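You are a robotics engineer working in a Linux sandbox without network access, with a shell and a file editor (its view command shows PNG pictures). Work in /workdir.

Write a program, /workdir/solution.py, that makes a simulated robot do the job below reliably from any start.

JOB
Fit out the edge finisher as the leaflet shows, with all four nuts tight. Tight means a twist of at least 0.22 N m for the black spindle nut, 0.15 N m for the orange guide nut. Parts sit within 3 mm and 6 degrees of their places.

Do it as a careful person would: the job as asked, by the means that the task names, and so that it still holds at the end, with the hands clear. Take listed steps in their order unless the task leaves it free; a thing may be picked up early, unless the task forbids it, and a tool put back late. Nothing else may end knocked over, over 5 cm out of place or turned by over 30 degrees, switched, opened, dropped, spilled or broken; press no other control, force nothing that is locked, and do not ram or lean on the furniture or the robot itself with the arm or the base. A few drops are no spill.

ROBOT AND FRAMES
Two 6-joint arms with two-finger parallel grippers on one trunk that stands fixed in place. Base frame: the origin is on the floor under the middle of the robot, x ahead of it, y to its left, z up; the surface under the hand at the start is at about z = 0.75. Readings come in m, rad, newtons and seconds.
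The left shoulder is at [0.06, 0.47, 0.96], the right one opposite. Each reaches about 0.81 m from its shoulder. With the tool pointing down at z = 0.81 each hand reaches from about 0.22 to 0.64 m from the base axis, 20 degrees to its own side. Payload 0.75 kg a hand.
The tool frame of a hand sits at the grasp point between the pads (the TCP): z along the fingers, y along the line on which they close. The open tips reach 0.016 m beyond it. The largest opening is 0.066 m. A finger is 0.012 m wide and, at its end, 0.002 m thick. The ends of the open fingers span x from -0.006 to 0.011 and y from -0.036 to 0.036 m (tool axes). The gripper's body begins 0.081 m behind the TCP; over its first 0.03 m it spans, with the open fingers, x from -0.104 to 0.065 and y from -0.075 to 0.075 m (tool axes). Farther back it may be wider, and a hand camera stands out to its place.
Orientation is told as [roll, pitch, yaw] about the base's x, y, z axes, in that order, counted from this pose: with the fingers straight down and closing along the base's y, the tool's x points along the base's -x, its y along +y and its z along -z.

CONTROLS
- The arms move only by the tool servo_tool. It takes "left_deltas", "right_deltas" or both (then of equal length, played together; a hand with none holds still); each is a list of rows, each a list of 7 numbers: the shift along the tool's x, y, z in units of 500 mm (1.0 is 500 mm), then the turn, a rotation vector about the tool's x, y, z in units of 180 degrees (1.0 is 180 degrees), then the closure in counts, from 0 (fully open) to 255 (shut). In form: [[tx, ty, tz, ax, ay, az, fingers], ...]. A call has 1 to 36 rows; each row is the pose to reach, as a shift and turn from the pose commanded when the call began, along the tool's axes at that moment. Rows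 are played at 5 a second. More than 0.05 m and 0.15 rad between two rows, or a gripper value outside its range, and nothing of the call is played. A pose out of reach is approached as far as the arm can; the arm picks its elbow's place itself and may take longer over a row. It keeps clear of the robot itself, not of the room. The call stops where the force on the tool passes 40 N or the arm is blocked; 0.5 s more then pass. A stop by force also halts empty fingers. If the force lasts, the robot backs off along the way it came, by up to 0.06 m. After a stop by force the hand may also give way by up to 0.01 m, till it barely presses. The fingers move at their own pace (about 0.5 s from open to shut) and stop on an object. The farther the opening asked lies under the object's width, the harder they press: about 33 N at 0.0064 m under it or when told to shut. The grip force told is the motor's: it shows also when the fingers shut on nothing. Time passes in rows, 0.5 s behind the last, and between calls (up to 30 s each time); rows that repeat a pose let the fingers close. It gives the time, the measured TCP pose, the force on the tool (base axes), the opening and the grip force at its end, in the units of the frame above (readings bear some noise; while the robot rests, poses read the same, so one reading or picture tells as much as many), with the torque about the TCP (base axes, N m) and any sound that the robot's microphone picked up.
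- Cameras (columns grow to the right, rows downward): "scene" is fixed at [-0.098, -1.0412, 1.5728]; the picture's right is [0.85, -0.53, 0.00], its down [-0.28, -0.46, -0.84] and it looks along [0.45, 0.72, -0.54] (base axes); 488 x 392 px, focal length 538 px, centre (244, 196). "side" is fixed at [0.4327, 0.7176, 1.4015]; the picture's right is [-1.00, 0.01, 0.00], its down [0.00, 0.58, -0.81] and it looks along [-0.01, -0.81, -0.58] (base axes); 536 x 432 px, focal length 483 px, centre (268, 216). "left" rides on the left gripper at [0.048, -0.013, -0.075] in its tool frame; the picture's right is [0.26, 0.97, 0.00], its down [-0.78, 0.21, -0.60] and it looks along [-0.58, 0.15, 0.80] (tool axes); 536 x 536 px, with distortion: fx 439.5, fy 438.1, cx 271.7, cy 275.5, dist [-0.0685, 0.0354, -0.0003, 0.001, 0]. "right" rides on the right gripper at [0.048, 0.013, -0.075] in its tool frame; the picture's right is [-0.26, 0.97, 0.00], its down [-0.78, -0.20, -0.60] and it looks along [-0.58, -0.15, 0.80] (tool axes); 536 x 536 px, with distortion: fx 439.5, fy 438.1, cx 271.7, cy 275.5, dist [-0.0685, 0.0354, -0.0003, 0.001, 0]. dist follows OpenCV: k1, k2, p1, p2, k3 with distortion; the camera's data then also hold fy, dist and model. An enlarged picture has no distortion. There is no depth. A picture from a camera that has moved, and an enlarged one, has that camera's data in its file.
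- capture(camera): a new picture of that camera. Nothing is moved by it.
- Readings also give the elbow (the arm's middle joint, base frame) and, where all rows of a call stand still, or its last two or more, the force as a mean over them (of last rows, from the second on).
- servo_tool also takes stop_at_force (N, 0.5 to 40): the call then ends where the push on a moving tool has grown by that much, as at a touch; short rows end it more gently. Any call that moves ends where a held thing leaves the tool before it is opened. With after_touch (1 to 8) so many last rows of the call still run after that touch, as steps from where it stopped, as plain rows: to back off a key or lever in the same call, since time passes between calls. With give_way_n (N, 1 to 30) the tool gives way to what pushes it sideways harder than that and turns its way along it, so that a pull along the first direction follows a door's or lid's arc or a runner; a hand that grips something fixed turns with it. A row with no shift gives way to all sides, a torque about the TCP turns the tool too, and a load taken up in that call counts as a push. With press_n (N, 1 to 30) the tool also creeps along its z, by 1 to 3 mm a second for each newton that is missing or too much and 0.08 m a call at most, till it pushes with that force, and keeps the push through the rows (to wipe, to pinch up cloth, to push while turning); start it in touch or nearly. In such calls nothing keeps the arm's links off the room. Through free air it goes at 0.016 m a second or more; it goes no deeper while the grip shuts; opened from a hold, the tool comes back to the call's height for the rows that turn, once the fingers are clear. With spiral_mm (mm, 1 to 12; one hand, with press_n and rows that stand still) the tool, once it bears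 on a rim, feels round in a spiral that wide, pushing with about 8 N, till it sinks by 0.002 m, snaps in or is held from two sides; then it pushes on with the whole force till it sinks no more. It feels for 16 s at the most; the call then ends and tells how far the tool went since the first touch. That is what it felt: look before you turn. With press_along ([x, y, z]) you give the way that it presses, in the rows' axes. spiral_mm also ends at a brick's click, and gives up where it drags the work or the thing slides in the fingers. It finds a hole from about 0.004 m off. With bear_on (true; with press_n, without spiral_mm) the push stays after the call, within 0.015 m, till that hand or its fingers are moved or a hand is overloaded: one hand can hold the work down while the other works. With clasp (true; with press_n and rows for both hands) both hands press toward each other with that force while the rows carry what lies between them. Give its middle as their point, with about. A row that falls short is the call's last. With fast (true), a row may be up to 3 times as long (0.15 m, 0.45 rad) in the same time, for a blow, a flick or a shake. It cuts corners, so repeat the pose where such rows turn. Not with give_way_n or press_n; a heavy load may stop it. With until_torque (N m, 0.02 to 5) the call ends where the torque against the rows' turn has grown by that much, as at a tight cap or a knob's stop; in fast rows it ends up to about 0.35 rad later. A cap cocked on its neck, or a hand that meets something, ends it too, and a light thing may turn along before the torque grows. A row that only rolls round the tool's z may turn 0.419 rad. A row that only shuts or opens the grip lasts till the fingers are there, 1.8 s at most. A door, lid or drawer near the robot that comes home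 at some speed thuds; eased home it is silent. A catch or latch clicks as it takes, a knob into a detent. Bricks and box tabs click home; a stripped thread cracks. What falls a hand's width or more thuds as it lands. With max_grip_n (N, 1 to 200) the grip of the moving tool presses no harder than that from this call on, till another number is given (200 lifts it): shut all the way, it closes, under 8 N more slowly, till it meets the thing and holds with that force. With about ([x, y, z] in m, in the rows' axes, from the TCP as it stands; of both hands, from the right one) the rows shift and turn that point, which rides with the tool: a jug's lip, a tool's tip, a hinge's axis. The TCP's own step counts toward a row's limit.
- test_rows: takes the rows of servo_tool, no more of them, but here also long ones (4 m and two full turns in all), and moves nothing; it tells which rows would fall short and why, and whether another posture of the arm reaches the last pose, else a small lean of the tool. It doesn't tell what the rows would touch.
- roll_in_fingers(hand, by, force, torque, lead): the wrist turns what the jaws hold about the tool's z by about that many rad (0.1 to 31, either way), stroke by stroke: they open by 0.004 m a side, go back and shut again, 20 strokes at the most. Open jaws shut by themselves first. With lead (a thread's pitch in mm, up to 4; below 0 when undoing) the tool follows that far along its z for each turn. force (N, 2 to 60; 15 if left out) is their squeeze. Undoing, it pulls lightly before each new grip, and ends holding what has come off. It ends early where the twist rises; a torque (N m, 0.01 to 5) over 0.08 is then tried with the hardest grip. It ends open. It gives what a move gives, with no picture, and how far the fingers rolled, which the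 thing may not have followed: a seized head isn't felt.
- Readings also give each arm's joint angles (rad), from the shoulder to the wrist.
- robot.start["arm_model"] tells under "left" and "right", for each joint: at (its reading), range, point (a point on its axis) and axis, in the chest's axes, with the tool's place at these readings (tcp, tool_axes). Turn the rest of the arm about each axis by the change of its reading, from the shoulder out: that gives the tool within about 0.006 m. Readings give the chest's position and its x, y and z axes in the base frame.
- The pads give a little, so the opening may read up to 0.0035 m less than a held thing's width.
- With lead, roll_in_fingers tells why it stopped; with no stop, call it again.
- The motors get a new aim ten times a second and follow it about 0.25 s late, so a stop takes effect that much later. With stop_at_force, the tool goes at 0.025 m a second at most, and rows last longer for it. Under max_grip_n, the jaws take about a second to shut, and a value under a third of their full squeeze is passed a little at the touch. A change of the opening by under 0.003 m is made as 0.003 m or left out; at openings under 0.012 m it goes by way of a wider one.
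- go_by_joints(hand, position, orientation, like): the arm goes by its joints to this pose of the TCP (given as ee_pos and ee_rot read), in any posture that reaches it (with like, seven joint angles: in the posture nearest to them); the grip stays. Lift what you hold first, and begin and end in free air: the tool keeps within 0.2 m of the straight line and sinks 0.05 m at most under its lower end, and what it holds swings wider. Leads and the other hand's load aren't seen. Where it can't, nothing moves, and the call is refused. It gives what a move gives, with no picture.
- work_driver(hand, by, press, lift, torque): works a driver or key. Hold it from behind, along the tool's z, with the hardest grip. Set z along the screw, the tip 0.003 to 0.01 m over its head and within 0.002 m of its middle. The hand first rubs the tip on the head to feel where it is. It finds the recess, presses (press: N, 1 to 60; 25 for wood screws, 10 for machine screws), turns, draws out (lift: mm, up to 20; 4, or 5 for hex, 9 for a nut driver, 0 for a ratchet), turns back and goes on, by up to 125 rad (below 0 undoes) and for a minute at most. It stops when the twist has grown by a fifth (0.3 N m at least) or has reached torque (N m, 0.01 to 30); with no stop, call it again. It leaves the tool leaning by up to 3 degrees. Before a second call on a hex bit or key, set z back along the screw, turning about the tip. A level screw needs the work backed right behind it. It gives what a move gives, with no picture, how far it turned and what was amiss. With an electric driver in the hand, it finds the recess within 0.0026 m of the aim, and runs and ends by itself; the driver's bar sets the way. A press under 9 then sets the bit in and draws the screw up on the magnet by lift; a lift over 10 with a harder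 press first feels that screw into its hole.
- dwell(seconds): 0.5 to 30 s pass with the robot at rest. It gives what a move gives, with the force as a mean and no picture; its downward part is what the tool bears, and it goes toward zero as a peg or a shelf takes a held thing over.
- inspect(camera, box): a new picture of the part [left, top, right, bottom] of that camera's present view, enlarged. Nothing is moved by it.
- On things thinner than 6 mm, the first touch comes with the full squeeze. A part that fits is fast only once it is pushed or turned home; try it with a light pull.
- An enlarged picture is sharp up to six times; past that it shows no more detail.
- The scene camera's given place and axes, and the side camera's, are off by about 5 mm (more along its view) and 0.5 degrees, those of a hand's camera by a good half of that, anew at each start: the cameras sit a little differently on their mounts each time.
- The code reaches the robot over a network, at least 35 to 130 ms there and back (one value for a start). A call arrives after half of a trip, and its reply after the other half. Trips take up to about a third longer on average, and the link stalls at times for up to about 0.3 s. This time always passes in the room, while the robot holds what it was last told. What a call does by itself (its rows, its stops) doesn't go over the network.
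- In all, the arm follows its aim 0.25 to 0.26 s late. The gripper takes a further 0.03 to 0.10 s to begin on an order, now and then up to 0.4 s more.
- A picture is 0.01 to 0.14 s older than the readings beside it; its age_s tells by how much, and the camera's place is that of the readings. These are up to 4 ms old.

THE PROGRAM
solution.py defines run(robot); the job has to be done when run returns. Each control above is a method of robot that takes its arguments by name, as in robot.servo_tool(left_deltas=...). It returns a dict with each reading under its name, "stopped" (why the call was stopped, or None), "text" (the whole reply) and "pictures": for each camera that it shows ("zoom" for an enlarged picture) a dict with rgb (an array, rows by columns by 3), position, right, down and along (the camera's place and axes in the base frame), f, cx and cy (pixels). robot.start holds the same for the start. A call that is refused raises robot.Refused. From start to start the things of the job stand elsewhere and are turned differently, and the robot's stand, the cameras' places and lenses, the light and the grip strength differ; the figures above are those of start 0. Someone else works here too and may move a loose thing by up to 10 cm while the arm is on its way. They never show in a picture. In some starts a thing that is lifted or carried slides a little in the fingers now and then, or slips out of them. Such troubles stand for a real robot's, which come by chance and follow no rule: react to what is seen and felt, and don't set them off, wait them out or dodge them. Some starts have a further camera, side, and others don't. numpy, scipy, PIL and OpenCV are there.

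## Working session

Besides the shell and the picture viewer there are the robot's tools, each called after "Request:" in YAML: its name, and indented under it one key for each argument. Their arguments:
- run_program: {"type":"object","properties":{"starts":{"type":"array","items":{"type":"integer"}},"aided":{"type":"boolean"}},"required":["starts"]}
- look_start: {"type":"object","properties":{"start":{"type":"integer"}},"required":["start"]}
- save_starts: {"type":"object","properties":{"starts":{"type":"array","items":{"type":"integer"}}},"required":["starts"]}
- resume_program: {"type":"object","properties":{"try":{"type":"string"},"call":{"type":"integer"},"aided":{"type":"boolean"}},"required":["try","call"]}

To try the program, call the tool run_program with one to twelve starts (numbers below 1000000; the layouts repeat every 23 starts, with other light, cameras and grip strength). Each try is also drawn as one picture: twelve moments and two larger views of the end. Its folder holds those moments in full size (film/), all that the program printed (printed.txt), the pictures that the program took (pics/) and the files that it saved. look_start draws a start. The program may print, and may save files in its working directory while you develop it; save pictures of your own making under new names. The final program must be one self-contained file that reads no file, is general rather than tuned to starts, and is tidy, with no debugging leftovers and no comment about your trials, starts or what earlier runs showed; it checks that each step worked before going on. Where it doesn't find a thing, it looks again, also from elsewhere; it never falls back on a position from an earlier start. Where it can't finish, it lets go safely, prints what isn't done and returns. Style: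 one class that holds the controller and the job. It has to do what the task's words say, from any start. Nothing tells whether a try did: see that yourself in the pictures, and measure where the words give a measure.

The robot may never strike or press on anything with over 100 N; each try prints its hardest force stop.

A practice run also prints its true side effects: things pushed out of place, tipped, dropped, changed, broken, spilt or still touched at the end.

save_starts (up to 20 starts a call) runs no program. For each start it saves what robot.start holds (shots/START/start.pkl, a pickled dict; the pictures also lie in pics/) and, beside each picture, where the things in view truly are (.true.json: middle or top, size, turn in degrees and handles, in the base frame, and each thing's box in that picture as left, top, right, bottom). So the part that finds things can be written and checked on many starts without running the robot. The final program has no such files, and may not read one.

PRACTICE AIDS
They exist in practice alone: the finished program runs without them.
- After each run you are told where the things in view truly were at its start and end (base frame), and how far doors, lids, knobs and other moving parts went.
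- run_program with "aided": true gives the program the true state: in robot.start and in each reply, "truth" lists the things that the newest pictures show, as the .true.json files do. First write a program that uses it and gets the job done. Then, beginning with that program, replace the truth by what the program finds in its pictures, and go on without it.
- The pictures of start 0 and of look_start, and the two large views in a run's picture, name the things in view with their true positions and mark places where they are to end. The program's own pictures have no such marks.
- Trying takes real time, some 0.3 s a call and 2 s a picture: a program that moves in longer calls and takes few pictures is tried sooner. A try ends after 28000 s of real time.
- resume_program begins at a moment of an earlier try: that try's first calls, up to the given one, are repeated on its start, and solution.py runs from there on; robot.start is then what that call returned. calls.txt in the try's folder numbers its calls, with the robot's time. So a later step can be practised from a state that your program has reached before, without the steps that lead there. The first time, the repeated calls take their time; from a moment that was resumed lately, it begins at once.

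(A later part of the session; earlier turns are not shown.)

```bash
cd /workdir; R=$(ls -d runs/* | tail -1); cut -c1-400 $R/o.txt | grep -v "^carry\|^lifted\|^gripped\|^grasp\|^over\|^settled"
```

```text
===== collar left lean 0.2 seen [-7.52 -0.62 -0.58] share 0.76
before #48 tip [284.64 231.5  752.38] F [-0.5, -0.5, 1.2] T [0.09, 0.1, -0.04] w 48.0 g 0.0  
open free [ 0.27  0.21 -0.18] [ 0.09 -0.06] 0.78
closed free [0.24 0.2  0.11] [-0.08  0.06] 0.80
shut #51 tip [284.91 231.68 752.38] F [1.5, -0.1, 0.9] T [0.1, 0.12, 0.02] w 30.2 g 32.8  
hover change [-0.01  0.05 -0.01] [ 0.14 -0.09] share 0.76 tilt [-0.17 -0.44] centre in tip [ 0.26 -0.09 -1.68] ([0.458, 0.06, 0.887], 121.0, 0)
machine local [-0.28  0.47 -0.17] [-0.02  0.01  0.  ] share 0.88 83
   sink [ 0.1  -0.4  -9.63] [ 0.55 -0.9  -2.33] 2.6 [-7.0, 8.1, -0.7]
   sink [ 0.08  0.61 -9.92] [ 0.23  2.81 -1.83] 4.3 [-2.3, 2.3, 0.2]
   sink [-0.15  0.94 -9.81] [ 0.8  -0.11  3.17] 1.2 [-7.1, 6.6, -1.1]
   sink [-0.25  0.94 -9.81] [-0.05  0.64  2.17] 0.8 [-8.2, 8.6, -1.9]
   sink [ -0.52   0.9  -11.62] [0.23 0.05 3.5 ] 0.0 [-5.1, 5.1, -1.8]
   sink [  0.16   0.12 -11.26] [-0.64  0.97 -4.83] 3.5 [2.9, -2.4, 1.6]
   sink [-0.39  0.2  -9.93] [-0.34  0.2  -2.67] 5.8 [2.3, -2.2, 2.6]
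   sink [-0.76  0.56 -9.59] [-1.11 -1.79  3.5 ] 1.8 [-5.9, 5.2, -1.8]
   sink [ 0.34 -0.13 -9.05] [-0.81  0.72 -5.33] 6.3 [2.1, -1.1, 1.7]
   sink [-0.87  0.88 -8.18] [ 0.33 -0.12  4.5 ] 2.1 [-6.2, 6.6, -1.2]
   sink [ 0.04 -0.03 -8.54] [-0.61  0.97 -4.  ] 0.0 [3.3, -3.4, 1.9]
   sink [ 0.22 -0.08 -5.73] [ 0.07  0.22 -4.5 ] 0.0 [3.2, -2.1, 2.1]
   sink [ 0.19 -0.04 -3.31] [ 0.19  0.21 -4.17] 0.0 [2.6, -1.9, 1.8]
sunk part [-1.34  1.14 65.02] tilt [-0.05 -0.57] #84 tip [449.32  59.45 867.91] F [2.6, -1.9, 1.8] T [0.13, 0.15, -0.02] w 30.2 g 32.6  
entered change [ 0.01  0.   -0.01] [ 0.03 -0.01] share 0.77 tilt [-0.06 -0.6 ] centre in tip [ 0.25 -0.08 -1.67] ([0.457, 0.06, 0.871], 121.0, 0)
low part [-0.25  0.73  0.42] tilt [ 0.01 -0.36] #86 tip [450.4   59.04 803.32] F [0.0, -0.5, 12.9] T [0.26, 0.17, 0.07] w 30.2 g 33.2  
low change [ 0.05 -0.04 -0.  ] [-0.24 -0.05] share 0.63 tilt [-0.04 -0.12] centre in tip [ 0.21 -0.06 -1.66] ([0.458, 0.06, 0.806], 121.0, 0)
open part [-0.31  0.57  0.62] tilt [ 0.   -0.08] #88 tip [450.29  58.93 803.52] F [-2.2, 2.2, 0.1] T [-0.01, -0.07, 0.01] w 42.3 g 0.0  
([0.458, 0.06, 0.806], 121.0, 0)
===== drum left lean 0.2 seen [-8.37 -0.94 -0.1 ] share 0.76
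before #102 tip [529.97 272.67 765.3 ] F [2.1, -0.5, 2.5] T [0.1, 0.18, 0.01] w 58.2 g 0.2  
open free [-0.27 -0.39 -0.99] [-0.03 -0.04] 0.75
closed free [ 1.23 -0.51 -2.26] [-0.33  0.28] 0.65
shut #105 tip [529.93 272.58 764.88] F [2.0, -0.8, 9.6] T [0.01, 0.42, -0.08] w 40.2 g 32.2  
hover change [ 0.07  0.08 -0.01] [ 0.08 -0.1 ] share 0.64 tilt [-0.28  0.04] centre in tip [-0.43 -0.13 -3.7 ] ([0.458, 0.06, 0.903], 178.0, 1)
machine local [-0.22  0.2   0.13] [ 0.   -0.01  0.03] share 0.88 62
   sink [ -1.6    0.44 -11.1 ] [-1.4  -1.46  4.67] 0.0 [-4.5, 5.4, -1.4]
   sink [  0.47  -0.65 -10.77] [-0.38  0.3  -3.17] 2.7 [3.6, -3.4, 2.2]
   sink [  0.12  -0.1  -10.25] [ 0.32  0.2  -3.83] 0.0 [2.4, -3.4, 2.2]
   sink [-0.5   0.64 -8.61] [ 0.55 -0.16  3.33] 0.0 [-2.7, 3.1, -1.6]
   sink [ 0.27 -0.04 -8.24] [ 0.42  1.71 -5.17] 3.7 [3.1, -3.2, 1.1]
   sink [-0.07  0.03 -6.82] [-0.07  0.08 -3.33] 0.0 [2.4, -2.8, 1.5]
   sink [ 0.43 -0.26 -3.72] [ 0.08  0.14 -4.83] 0.0 [2.5, -3.5, 3.0]
sunk part [ 0.13  0.55 66.79] tilt [-0.36  0.04] #132 tip [450.53  59.14 884.07] F [2.5, -3.5, 3.0] T [0.17, 0.1, 0.06] w 40.2 g 32.4  
entered change [-0.02 -0.03 -0.01] [-0.02  0.04] share 0.64 tilt [-0.32  0.05] centre in tip [-0.43 -0.15 -3.69] ([0.457, 0.06, 0.89], 178.0, 1)
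low part [-0.09  0.06  8.74] tilt [-0.1   0.02] #134 tip [450.42  58.66 826.03] F [0.7, -1.0, 8.7] T [0.07, 0.12, 0.02] w 40.2 g 32.4  
low change [ 0.33  0.26 -0.01] [0.3  0.55] share 0.55 tilt [ 0.28 -0.48] centre in tip [-0.84  0.19 -3.59] ([0.457, 0.06, 0.832], 178.0, 2)
open part [0.31 0.08 8.82] tilt [ 0.28 -0.48] #136 tip [450.42  58.56 826.13] F [-0.9, -0.3, 0.6] T [0.01, -0.03, -0.04] w 52.3 g 0.0  
([0.457, 0.061, 0.832], 178.0, 0)
===== collar left lean 0 seen [-7.16 -0.31 -0.18] share 0.81
before #148 tip [214.38 314.5  752.05] F [0.1, 0.6, 4.4] T [0.13, 0.15, 0.02] w 48.2 g 0.0  
open free [-0.51 -0.   -0.31] [0.36 0.03] 0.82
closed free [-0.63  0.17 -0.32] [0.42 0.08] 0.80
shut #151 tip [214.61 314.32 751.72] F [0.5, 1.0, 7.5] T [0.07, 0.08, 0.02] w 30.9 g 33.2  
hover change [-0.04  0.02 -0.  ] [ 0.06 -0.05] share 0.74 tilt [ 0.02 -0.02] centre in tip [-0.25 -0.05 -2.31] ([0.458, 0.059, 0.888], -167.0, 0)
machine local [-0.24 -0.03  0.22] [ 0.   -0.01  0.02] share 0.88 60
   sink [-0.23  0.13 -9.52] [ 0.72  1.13 -2.5 ] 1.9 [4.9, -5.1, 1.5]
   sink [-0.24  0.58 -8.9 ] [-0.64 -0.12 -1.  ] 0.0 [5.7, -6.5, 1.2]
   sink [ 0.55 -0.56 -4.46] [ 0.4   0.24 -5.17] 0.0 [4.5, -3.0, 2.1]
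   sink [ 0.1   0.01 -2.51] [ 0.15  0.01 -2.83] 0.0 [4.2, -4.5, 1.8]
sunk part [-0.01  0.07 66.71] tilt [ 0.06 -0.07] #170 tip [450.05  58.97 868.9 ] F [4.2, -4.5, 1.8] T [0.17, 0.15, 0.0] w 30.9 g 32.9  
entered change [ 0.01  0.01 -0.  ] [ 0.02 -0.02] share 0.77 tilt [ 0.03 -0.07] centre in tip [-0.25 -0.04 -2.3 ] ([0.458, 0.059, 0.873], -167.0, 0)
low part [ 0.21  0.27 51.21] tilt [ 0.06 -0.12] #172 tip [450.26  59.17 853.4 ] F [0.0, 0.9, 14.5] T [0.23, 0.19, -0.01] w 30.9 g 33.3  
low change [0.01 0.   0.01] [-0.08 -0.02] share 0.71 tilt [ 0.11 -0.05] centre in tip [-0.26 -0.04 -2.31] ([0.457, 0.059, 0.858], -167.0, 0)
open part [-0.11  0.39 51.44] tilt [ 0.19 -0.13] #174 tip [449.93  59.3  853.63] F [1.2, -0.7, 0.2] T [0.01, 0.0, 0.0] w 41.9 g 0.0  
([0.457, 0.06, 0.857], -167.0, 0)
moved [258. 321. 750.]
===== black nut left lean 0 seen [-7.88  0.03 -0.06] share 0.74
before #193 tip [250.56 320.84 753.48] F [3.5, -2.9, -4.3] T [0.08, 0.17, 0.05] w 49.9 g 0.0  
open free [ 0.01  0.02 -0.14] [0.1  0.01] 0.78
closed free [-0.28  0.3   0.24] [ 0.21 -0.22] 0.75
shut #196 tip [249.81 321.24 753.86] F [3.9, -3.1, 0.5] T [0.07, 0.08, 0.02] w 32.2 g 33.1  
hover change [-0.04  0.01 -0.01] [0.   0.06] share 0.67 tilt [-0.29  0.21] centre in tip [ 0.22 -0.15 -4.3 ] ([0.458, 0.059, 0.892], -28.0, 1)
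machine local [-0.35 -0.03  0.12] [ 0.01 -0.01  0.  ] share 0.88 56
   sink [ -0.13  -0.02 -10.01] [-0.33  0.23 -2.5 ] 2.2 [4.2, -4.1, 2.4]
   sink [ 0.27 -0.12 -9.71] [ 1.77  1.38 -3.17] 0.0 [3.6, -4.6, 4.2]
   sink [-0.12 -0.   -7.61] [-1.62 -1.55 -2.5 ] 0.0 [8.9, -7.7, 8.9]
   sink [ 0.85 -0.93 -3.06] [ 0.   -0.03 -3.33] 3.3 [8.0, -6.9, 10.1]
   sink [ 0.83 -0.83 -3.02] [ 0.28  0.67 -2.  ] 5.3 [5.7, -4.8, 10.2]
   sink [ 0.79 -0.8  -2.99] [-0.01 -0.05 -1.67] 6.9 [5.7, -4.1, 13.1]
   sink [ 0.64 -0.75 -2.96] [-0.01  0.3  -4.  ] 10.7 [4.6, -4.6, 14.6]
sunk part [-0.56  0.76 69.8 ] tilt [0.03 0.03] #216 tip [449.94  59.36 873.5 ] F [4.6, -4.6, 14.6] T [0.26, 0.31, 0.05] w 32.1 g 33.1  
entered change [-0.07  0.04 -0.01] [0.   0.24] share 0.66 tilt [ 0.24 -0.07] centre in tip [ 0.28 -0.13 -4.29] ([0.457, 0.06, 0.879], -28.0, 0)
roll #218 tip [456.2   53.46 887.15] F [-1.8, 1.4, 0.1] T [0.09, 0.02, -0.01] w 0.0 g 6.5 the grip shut on nothing 
['time_s: 275.0', 'fingers rolled: 2.618', 'strokes: 2', 'stopped: the grip shut on nothing']
([0.457, 0.06, 0.878], -180.0, 0)
roll #220 tip [456.2   53.36 887.15] F [-1.3, 0.5, 1.1] T [0.11, 0.01, 0.02] w 0.0 g 5.6 the jaws are shut, and hold nothing 
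['time_s: 277.2', 'fingers rolled: 0.0', 'strokes: 0', 'stopped: the jaws are shut, and hold nothing']
([0.457, 0.06, 0.878], -180.0, 0)
roll #222 tip [456.3   53.36 887.15] F [-0.6, 1.0, 0.4] T [0.03, 0.04, 0.02] w 0.0 g 5.6 the jaws are shut, and hold nothing 
['time_s: 279.4', 'fingers rolled: 0.0', 'strokes: 0', 'stopped: the jaws are shut, and hold nothing']
([0.457, 0.06, 0.878], -180.0, 0)
roll #224 tip [456.32  53.23 887.04] F [-1.1, 1.1, -0.2] T [0.05, 0.01, 0.03] w 0.0 g 5.7 the jaws are shut, and hold nothing 
['time_s: 281.6', 'fingers rolled: 0.0', 'strokes: 0', 'stopped: the jaws are shut, and hold nothing']
([0.457, 0.06, 0.878], -180.0, 0)
roll #226 tip [456.39  53.2  887.04] F [-1.5, 1.4, 1.3] T [0.04, 0.0, 0.02] w 0.0 g 5.5 the jaws are shut, and hold nothing 
['time_s: 283.8', 'fingers rolled: 0.0', 'strokes: 0', 'stopped: the jaws are shut, and hold nothing']
([0.457, 0.06, 0.878], -180.0, 0)
roll #228 tip [456.39  53.2  886.94] F [-0.6, 1.2, 0.3] T [0.06, 0.0, -0.05] w 0.0 g 5.6 the jaws are shut, and hold nothing 
['time_s: 286.0', 'fingers rolled: 0.0', 'strokes: 0', 'stopped: the jaws are shut, and hold nothing']
([0.457, 0.06, 0.878], -180.0, 0)
roll #230 tip [456.39  53.2  886.94] F [0.3, 0.8, 1.2] T [0.04, 0.0, 0.01] w 0.0 g 6.1 the jaws are shut, and hold nothing 
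['time_s: 288.2', 'fingers rolled: 0.0', 'strokes: 0', 'stopped: the jaws are shut, and hold nothing']
([0.457, 0.06, 0.878], -180.0, 0)
roll #232 tip [456.39  53.1  886.84] F [-1.6, 1.2, 0.6] T [0.06, 0.02, 0.0] w 0.0 g 6.3 the jaws are shut, and hold nothing 
['time_s: 290.4', 'fingers rolled: 0.0', 'strokes: 0', 'stopped: the jaws are shut, and hold nothing']
([0.457, 0.06, 0.878], -180.0, 0)
```

```bash
cd /workdir && ls && ls src dev runs && wc -l src/* dev/* && cat src/00_head.py
```

```text
__pycache__
dev
pics
runs
shots
solution.py
src
start0
v
dev:
a1.pkl
a1.py
a2.pkl
a2.py
a3.py
a4.py
a5.py
a6.py
a7.py
a8.py
base.py
coarse.py
e1.py
e2.py
e3.py
e4.py
e5.py
e6.py
e7.py
e8.py
hook.py
mk.sh
mont.py
mpose.pkl
off.py
plot.py
shape.py
t1.py
t2.py
t3.py
t4.py
t5.py
t6.py
t7.py
tri.py
trk.py
x1.py
x2.py
x3.py
x4.py
x5.py
xlib.py

runs:
002_start0
003_start0
004_start0
005_start4
006_start4
007_start4
008_start4
009_start4
010_start4
010_start7
011_start4
012_start4
013_start4
014_start4
015_start4
016_start4
017_start4
018_start4
019_start4
020_start4
021_start4
022_start4

src:
00_head.py
10_arm.py
20_fit.py
30_parts.py
      193 src/00_head.py
      222 src/10_arm.py
      336 src/20_fit.py
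       42 src/30_parts.py
   322079 dev/a1.pkl
       14 dev/a1.py
   322702 dev/a2.pkl
       22 dev/a2.py
       52 dev/a3.py
       54 dev/a4.py
       13 dev/a5.py
       17 dev/a6.py
       19 dev/a7.py
       47 dev/a8.py
       62 dev/base.py
       33 dev/coarse.py
       14 dev/e1.py
       21 dev/e2.py
       21 dev/e3.py
       16 dev/e4.py
       17 dev/e5.py
       11 dev/e6.py
       10 dev/e7.py
       18 dev/e8.py
       43 dev/hook.py
        2 dev/mk.sh
       13 dev/mont.py
        0 dev/mpose.pkl
       20 dev/off.py
       15 dev/plot.py
       25 dev/shape.py
        8 dev/t1.py
       29 dev/t2.py
       14 dev/t3.py
       13 dev/t4.py
       12 dev/t5.py
       18 dev/t6.py
        8 dev/t7.py
       16 dev/tri.py
      109 dev/trk.py
       18 dev/x1.py
       20 dev/x2.py
       10 dev/x3.py
       16 dev/x4.py
       14 dev/x5.py
       57 dev/xlib.py
   646515 total
"""Fit out the edge finisher as its leaflet shows.

Lengths are in mm, angles in rad. Poses are 4 x 4 matrices. "World" is the robot's base frame as the
hand cameras see it. A hand's pose is that of its tip frame: the tool's axes, midway between the
ends of the fingers.
"""
from collections import namedtuple
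from types import SimpleNamespace

import cv2
import numpy as np
from scipy.spatial.transform import Rotation

HANDS = ("left", "right")
JOINTS = [0, 1, 3, 4, 5, 6]            # the entries of a joint reading that move
UP = np.array([0.0, 0.0, 1.0])
TOOL_DOWN = np.diag([-1.0, 1.0, -1.0])
TABLE = 750.0
WRIST = 200.0                          # from the wrist's centre to the tool's grasp point
REACH = 600.0                          # farthest the wrist's centre is sent from the shoulder
OPEN = 66.0
TIP = np.array([3.5, 0.0, 16.0])       # the ends of the fingers in the tool frame

# The machine's frame: in the middle of its top plate, x toward its back, y to the left.
PLATE_HEIGHT = 50.0
PLATE = (81.4, 126.6)
POSTS = {                              # x, y, radius, height
    "short spindle": (12.2, 50.0, 5.0, 74.0),
    "long spindle": (12.2, -50.0, 5.0, 94.0),
    "left stud": (-59.8, 95.0, 3.0, 25.6),
    "right stud": (-59.8, -95.0, 3.0, 25.6),
}
ROUND_SOCKET = (58.2, 103.0, 21.7, 13.5)
SQUARE_SOCKET = (60.1, -106.0, 14.7, 16.0)

# A part's frame lies in the middle of its underside. Its radius is half its width if it is not round.
# The face of its top ends in a bevel that drops to the rim; the mouth is the radius of its hole at the top.
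Shape = namedtuple("Shape", "radius height face rim drop mouth")
PARTS = {
    "collar": Shape(16.0, 9.0, 15.1, 15.9, 0.9, 6.25),
    "drum": Shape(21.1, 42.0, 20.05, 21.0, 1.2, 6.2),
    "burnisher": Shape(24.0, 32.0, 22.75, 24.0, 1.2, 6.2),
    "spacer": Shape(11.0, 12.0, 10.1, 11.0, 0.9, 6.2),
    "felt": Shape(27.0, 18.0, 24.5, 27.0, 2.0, 6.2),
    "black nut": Shape(17.0, 16.0, 15.9, 0.0, 0.0, 5.9),
    "orange nut": Shape(12.5, 16.0, 11.45, 0.0, 0.0, 3.9),
    "jar": Shape(16.5, 40.0, 15.8, 16.8, 1.0, 0.0),
    "wax": Shape(10.0, 55.0, 9.55, 0.0, 0.5, 0.0),
    "guide": Shape(12.0, 12.0, 11.8, 0.0, 0.5, 4.0),
}
GUIDE_HALF_LENGTH = 110.0
GUIDE_HOLE = 95.0


class Setback(Exception):
    """A step did not work out."""


# ---------------------------------------------------------------------------------------- geometry

def turn(vector):
    return cv2.Rodrigues(np.asarray(vector, float).reshape(3))[0]


def turn_vector(rotation):
    return Rotation.from_matrix(rotation).as_rotvec()


def pose(rotation=None, position=(0, 0, 0)):
    result = np.eye(4)
    result[:3, 3] = position
    if rotation is not None:
        result[:3, :3] = rotation
    return result


def inverse(p):
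    return pose(p[:3, :3].T, -p[:3, :3].T @ p[:3, 3])


def apply(p, points):
    return np.asarray(points, float) @ p[:3, :3].T + p[:3, 3]


def shifted(p, shift):
    return pose(p[:3, :3], p[:3, 3] + shift)


def nudge(step):
    """The pose of a small shift and turn, given as six numbers."""
    return pose(turn(step[3:]), step[:3])


def difference(a, b):
    """The shift and turn from a to b, in a's axes."""
    relative = inverse(a) @ b
    return np.r_[relative[:3, 3], turn_vector(relative[:3, :3])]


def between(a, b, share):
    return a @ nudge(difference(a, b) * share)


def attitude(yaw, lean):
    """Fingers closing level, leaning from straight down toward the direction yaw."""
    return turn(UP * yaw) @ turn([0, -lean, 0]) @ TOOL_DOWN


def wrap(angle, period=2 * np.pi):
    return (angle + period / 2) % period - period / 2


def heading(vector):
    return float(np.arctan2(vector[1], vector[0]))


def along(angle):
    return np.array([np.cos(angle), np.sin(angle), 0.0])


def lattice(extent, step):
    """Points that fill a box of these half sizes round the origin."""
    axes = [np.arange(-round(half / step), round(half / step) + 1) * step for half in extent]
    return np.stack(np.meshgrid(*axes, indexing="ij"), -1).reshape(-1, len(axes))


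def segment(a, b, count):
    """Points on a straight edge, with its direction."""
    a, b = np.asarray(a, float), np.asarray(b, float)
    share = (np.arange(count) + 0.5) / count
    return a + share[:, None] * (b - a), np.tile((b - a) / np.linalg.norm(b - a), (count, 1))


def arc(centre, radius, z, start, end, count):
    """Points on a level arc, with its direction."""
    angle = start + (np.arange(count) + 0.5) / count * (end - start)
    cos, sin = np.cos(angle), np.sin(angle)
    points = np.stack([centre[0] + radius * cos, centre[1] + radius * sin, np.full(count, z)], 1)
    return points, np.stack([-sin, cos, np.zeros(count)], 1)


def cylinder_outline(eye, centre, radius, low, high, count):
    """The near foot, a side, the far rim and the other side of an upright cylinder."""
    offset = eye[:2] - centre[:2]
    middle = heading(offset)
    half = np.arccos(min(radius / max(np.linalg.norm(offset), 1e-6), 0.999))
    first, second = (np.asarray(centre[:2]) + radius * along(middle + s * half)[:2] for s in (1, -1))
    side = max(2, int((high - low) / 4))
    return [arc(centre, radius, low, middle - half, middle + half, count),
            segment([*first, low], [*first, high], side),
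            arc(centre, radius, high, middle + half, middle - half + 2 * np.pi, count),
            segment([*second, high], [*second, low], side)]


def box_outline(eye, centre, half, low, high, spacing):
    """The outline of an upright box, and the near edges of its top."""
    corners = [np.asarray(centre[:2]) + np.multiply(half, s) for s in ((1, -1), (1, 1), (-1, 1), (-1, -1))]
    facing = [(eye[:2] - c) @ along(i * np.pi / 2)[:2] > 0 for i, c in enumerate(corners)]
    outline, creases = [], []
    for i, a in enumerate(corners):
        b = corners[(i + 1) % 4]
        count = max(2, int(np.linalg.norm(b - a) / spacing))
        z, following = (low if facing[k % 4] else high for k in (i, i + 1))
        outline.append(segment([*a, z], [*b, z], count))
        if facing[i]:
            creases.append(segment([*a, high], [*b, high], count))
        if following != z:
            outline.append(segment([*b, z], [*b, following], max(2, int((high - low) / spacing))))
    return outline, creases


def gather(edges):
    """Join (edge, polarity) pairs. Polarity: 1 lighter inside, -1 darker inside, 0 any contrast."""
    return (np.vstack([e[0] for e, _ in edges]), np.vstack([e[1] for e, _ in edges]),
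            np.concatenate([np.full(len(e[0]), p) for e, p in edges]))


def hidden(points, eye, centre, radius, low, high):
    """Which points an upright cylinder hides from the eye."""
    rays = eye - points
    rise = np.where(np.abs(rays[:, 2]) < 1e-6, 1e-6, rays[:, 2])
    first, last = (np.clip((z - points[:, 2]) / rise, 0, 1) for z in (low, high))
    nearest = ((np.asarray(centre[:2]) - points[:, :2]) * rays[:, :2]).sum(1) / ((rays[:, :2] ** 2).sum(1) + 1e-9)
    nearest = np.clip(nearest, first, last)
    gap = np.linalg.norm(points[:, :2] + nearest[:, None] * rays[:, :2] - centre[:2], axis=1)
    return (gap < radius) & (last > first)


def sample(image, pixels):
    return cv2.remap(image, pixels[..., 0].astype("f4"), pixels[..., 1].astype("f4"), cv2.INTER_LINEAR,
                     borderMode=cv2.BORDER_REPLICATE)
```

```bash
cd /workdir && cat src/10_arm.py
```

```text
class EdgeFinisherJob:
    """The controller of both arms and the job that they do."""

    def __init__(self, robot):
        self.robot = robot
        self.reading = robot.start
        self.arm = {hand: self.describe_arm(hand) for hand in HANDS}
        self.machine = None
        self.sightings = []            # pictures of the machine, for the calibration
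        self.fitted = []               # the parts that are on the machine
        self.loose = []                # the parts that lie about

    # ------------------------------------------------------------------------------------ kinematics

    def describe_arm(self, hand):
        model = self.robot.start["arm_model"][hand]
        chest = 1000 * np.array(self.robot.start["chest position"])
        axes = np.array(model["axis"])[JOINTS]
        points = 1000 * np.array(model["point"])[JOINTS] + chest
        tool = pose(Rotation.from_matrix(np.array(model["tool_axes"]).T).as_matrix(),
                    1000 * np.array(model["tcp"]) + chest)
        mount = inverse(tool) @ self.given_pose(self.robot.start["pictures"][hand])
        arm = SimpleNamespace(
            axes=axes / np.linalg.norm(axes, axis=1)[:, None], points=points, tool=tool,
            at=np.array(model["at"])[JOINTS], limits=np.array(model["range"])[JOINTS], shoulder=points[1],
            side=1 if hand == "left" else -1, mount=mount, tip=inverse(mount) @ pose(None, TIP),
            errors=np.zeros(17), closure=0, held=None)
        arm.lag = self.friction(arm, arm.at)[0]
        return arm

    @staticmethod
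    def forward(arm, angles):
        """The tool's pose as the motors tell it, and the joints' axes and points on them."""
        moved, axes, points = np.eye(4), np.empty((6, 3)), np.empty((6, 3))
        for i in range(6):
            axes[i], points[i] = moved[:3, :3] @ arm.axes[i], apply(moved, arm.points[i])
            rotation = turn(arm.axes[i] * (angles[i] - arm.at[i]))
            moved = moved @ pose(rotation, arm.points[i] - rotation @ arm.points[i])
        return moved @ arm.tool, axes, points

    def jacobian(self, arm, angles):
        tool, axes, points = self.forward(arm, angles)
        return tool, np.vstack([np.cross(axes, tool[:3, 3] - points).T, axes.T])

    def solve(self, arm, target, angles):
        """The joint angles for a tool pose, nearest to the given ones."""
        scale = np.array([1, 1, 1, WRIST, WRIST, WRIST])
        for _ in range(40):
            tool, jacobian = self.jacobian(arm, angles)
            error = scale * np.r_[target[:3, 3] - tool[:3, 3], turn_vector(target[:3, :3] @ tool[:3, :3].T)]
            if np.abs(error).max() < 0.01:
                break
            jacobian = jacobian * scale[:, None]
            step = np.linalg.solve(jacobian.T @ jacobian + np.eye(6), jacobian.T @ error)
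            angles = angles + step * min(1.0, 0.3 / np.abs(step).max())
            angles[2] = max(angles[2], 0.06)
        return angles

    def read_tool(self, hand):
        rotation = Rotation.from_euler("xyz", self.reading[hand + "_ee_rot"]).as_matrix() @ TOOL_DOWN
        return pose(rotation, 1000 * np.array(self.reading[hand + "_ee_pos"]))

    def read_angles(self, hand):
        return self.solve(self.arm[hand], self.read_tool(hand), np.array(self.reading[hand + "_joint angles"])[JOINTS])

    def opening(self, hand):
        return 1000 * self.reading[hand + "_grip_width"]

    def deviation(self, arm, angles):
        """What turns a pose told by the motors into the true one: the base's shift and tilt, the joints' offsets."""
        _, axes, points = self.forward(arm, angles)
        result = pose(None, arm.errors[:3])
        for axis, point, error in zip([(1, 0, 0), (0, 1, 0), *axes], [points[0], points[0], *points], arm.errors[3:11]):
            rotation = turn(np.multiply(axis, error))
            result = result @ pose(rotation, point - rotation @ point)
        return result

    def camera_pose(self, arm, tool, angles):
        return self.deviation(arm, angles) @ tool @ arm.mount @ nudge(arm.errors[11:])

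    def tip_pose(self, hand):
        arm = self.arm[hand]
        return self.camera_pose(arm, self.read_tool(hand), self.read_angles(hand)) @ arm.tip

    def angles_for(self, arm, tip, angles):
        """The joint readings at which the fingers truly have this pose, or the nearest within reach."""
        tool = tip @ inverse(arm.mount @ nudge(arm.errors[11:]) @ arm.tip)
        for _ in range(2):
            angles = self.solve(arm, self.within_reach(arm, inverse(self.deviation(arm, angles)) @ tool), angles)
        return angles

    @staticmethod
    def within_reach(arm, tool):
        wrist = tool[:3, 3] - WRIST * tool[:3, 2] - arm.shoulder
        room = np.sqrt(max(REACH ** 2 - wrist[2] ** 2, 1.0)) / np.linalg.norm(wrist[:2])
        return tool if room >= 1 else shifted(tool, np.r_[wrist[:2] * (room - 1), 0])

    # ---------------------------------------------------------------------------------------- motion

    def friction(self, arm, angles):
        """How far each joint's aim leads it at rest, and the half width of its dead band."""
        stretch = np.linalg.norm((self.forward(arm, angles)[2][4] - arm.shoulder)[:2]) / 1000
        return (np.array([0, -0.005 - 0.042 * stretch, -0.006, 0, 0, 0]),
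                np.array([0.002, 0.0075 + 0.024 * stretch, 0.0055, 0.0025, 0.0035, 0.003]))

    def call(self, name, **arguments):
        reply = getattr(self.robot, name)(**arguments)
        if "left_ee_pos" in reply:
            self.reading = reply
        return reply

    def play(self, hand, steps, **options):
        """Play shifts and turns of the aim, each counted from the present aim in its axes."""
        rows = [[*(step[:3] / 500).tolist(), *(step[3:] / np.pi).tolist(), self.arm[hand].closure] for step in steps]
        return self.call("servo_tool", **{hand + "_deltas": rows}, **options)["stopped"]

    def drive(self, hand, aims, free=True, **options):
        """Send the joints' aims along a path and keep track of how far they lead the joints."""
        arm = self.arm[hand]
        before = self.read_angles(hand)
        poses = [self.forward(arm, before + arm.lag)[0]]
        for aim in aims:
            start, end = poses[-1], self.forward(arm, aim)[0]
            step = difference(start, end)
            count = int(max(np.linalg.norm(step[:3]) / 45, np.linalg.norm(step[3:]) / 0.135)) + 1
            poses += [between(start, end, (k + 1) / count) for k in range(count)]
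        stopped = None
        for first in range(0, len(poses) - 1, 36):
            stopped = self.play(hand, [difference(poses[first], p) for p in poses[first + 1:first + 37]], **options)
            if stopped:
                break
        self.track_lag(hand, before, None if stopped else aims[-1], free)
        return stopped

    def track_lag(self, hand, before, aim, free):
        arm = self.arm[hand]
        angles = self.read_angles(hand)
        sag, band = self.friction(arm, angles)
        arm.lag = sag if aim is None else aim - angles
        if free:
            arm.lag = np.clip(arm.lag, sag - band, sag + band)

    def follow(self, hand, tips, pace=40.0, free=True, **options):
        """Move the fingers through these poses, by pace per row, with the joints' friction allowed for."""
        arm = self.arm[hand]
        angles, last = self.read_angles(hand), self.tip_pose(hand)
        sag, band = self.friction(arm, angles)
        lead, aims = np.clip((arm.lag - sag) / band, -1, 1), []
        for tip in tips:
            step = difference(last, tip)
            count = int(max(np.linalg.norm(step[:3]), 330 * np.linalg.norm(step[3:])) / pace) + 1
            for k in range(count):
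                following = self.angles_for(arm, between(last, tip, (k + 1) / count), angles)
                lead = np.clip(lead + (following - angles) / 0.0015, -1, 1)
                angles = following
                sag, band = self.friction(arm, angles)
                aims.append(self.reachable_aim(arm, angles + sag + band * lead))
            last = tip
        return self.drive(hand, aims + aims[-1:], free, **options)

    @staticmethod
    def reachable_aim(arm, aim):
        return np.clip(aim, arm.limits[:, 0] + 0.05, arm.limits[:, 1] - 0.05)

    def trim(self, hand, shift, height_weight=0.35):
        """A small shift of the fingers. Turning the aim is coarse, so only its position is changed."""
        arm = self.arm[hand]
        angles = self.read_angles(hand)
        sag, band = self.friction(arm, angles)
        aim, aim_jacobian = self.jacobian(arm, angles + arm.lag)
        tool, jacobian = self.jacobian(arm, angles)
        motion = jacobian[:3] + np.cross(jacobian[3:].T, tool[:3, :3] @ TIP).T
        response = np.linalg.inv(aim_jacobian)[:, :3]
        grid = np.stack(np.meshgrid(*[np.linspace(-1, 1, 13)] * 3), -1).reshape(-1, 3)
        best = np.asarray(shift, float)
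        for size in ((6, 6, 14), (1.5, 1.5, 4), (0.3, 0.3, 1)):
            tries = best + grid * size
            lead = arm.lag - sag + tries @ response.T
            moved = (lead - np.clip(lead, -band, band)) @ motion.T
            cost = (((moved - shift) * (1, 1, height_weight)) ** 2).sum(1) + 0.002 * (tries ** 2).sum(1)
            best = tries[cost.argmin()]
        stopped = self.play(hand, [np.r_[aim[:3, :3].T @ best, 0, 0, 0]] * 2)
        self.track_lag(hand, angles, None if stopped else angles + arm.lag + response @ best, True)
        return best

    def settle(self, hand, tip, point=(0, 0, 0), level=0.4, height=1.5, angle=0.02):
        """Bring a point that rides with the fingers to where it is in the pose tip. Tells what is missing."""
        for attempt in range(12):
            now = self.tip_pose(hand)
            error = apply(tip, point) - apply(now, point)
            askew = np.linalg.norm(difference(now, tip)[3:])
            coarse = askew > angle or np.linalg.norm(error[:2]) > 4 or abs(error[2]) > 4 + height
            if coarse and attempt < 4:
                self.follow(hand, [tip], pace=10)
            elif np.linalg.norm(error[:2]) > level or abs(error[2]) > height:
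                self.trim(hand, np.clip(error, -5, 5))
            else:
                break
        return apply(tip, point) - apply(self.tip_pose(hand), point)

    def sink(self, hand, goal, point, push=10.0):
        """Lower a point that rides with the fingers straight down to the goal. Tells how far above it stays."""
        pressed, sidesteps = 0.0, 0
        for _ in range(40):
            error = goal - apply(self.tip_pose(hand), point)
            if error[2] > -0.6 or pressed > push:
                break
            sidesteps = sidesteps + 1 if np.linalg.norm(error[:2]) > 0.8 and sidesteps < 3 else 0
            asked = self.trim(hand, np.r_[np.clip(error[:2], -2, 2), 0 if sidesteps else max(error[2], -2.5)])
            sunk = goal[2] - apply(self.tip_pose(hand), point)[2] - error[2]
            pressed = 0.0 if sunk > 1.5 else max(pressed - asked[2] - sunk, 0.0)
            P('   sink',error,asked,round(pressed,1),self.reading[hand+'_ft_force'])
        return apply(self.tip_pose(hand), point)[2] - goal[2]

    def set_opening(self, hand, width, **options):
        self.arm[hand].closure = int(np.clip(round(255 * (1 - width / OPEN)), 0, 255))
        self.play(hand, [np.zeros(6)] * 2, **options)

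    def park(self, hand):
        arm = self.arm[hand]
        self.follow(hand, [pose(attitude(0, 0), arm.shoulder + (220, 0, 40))])
```

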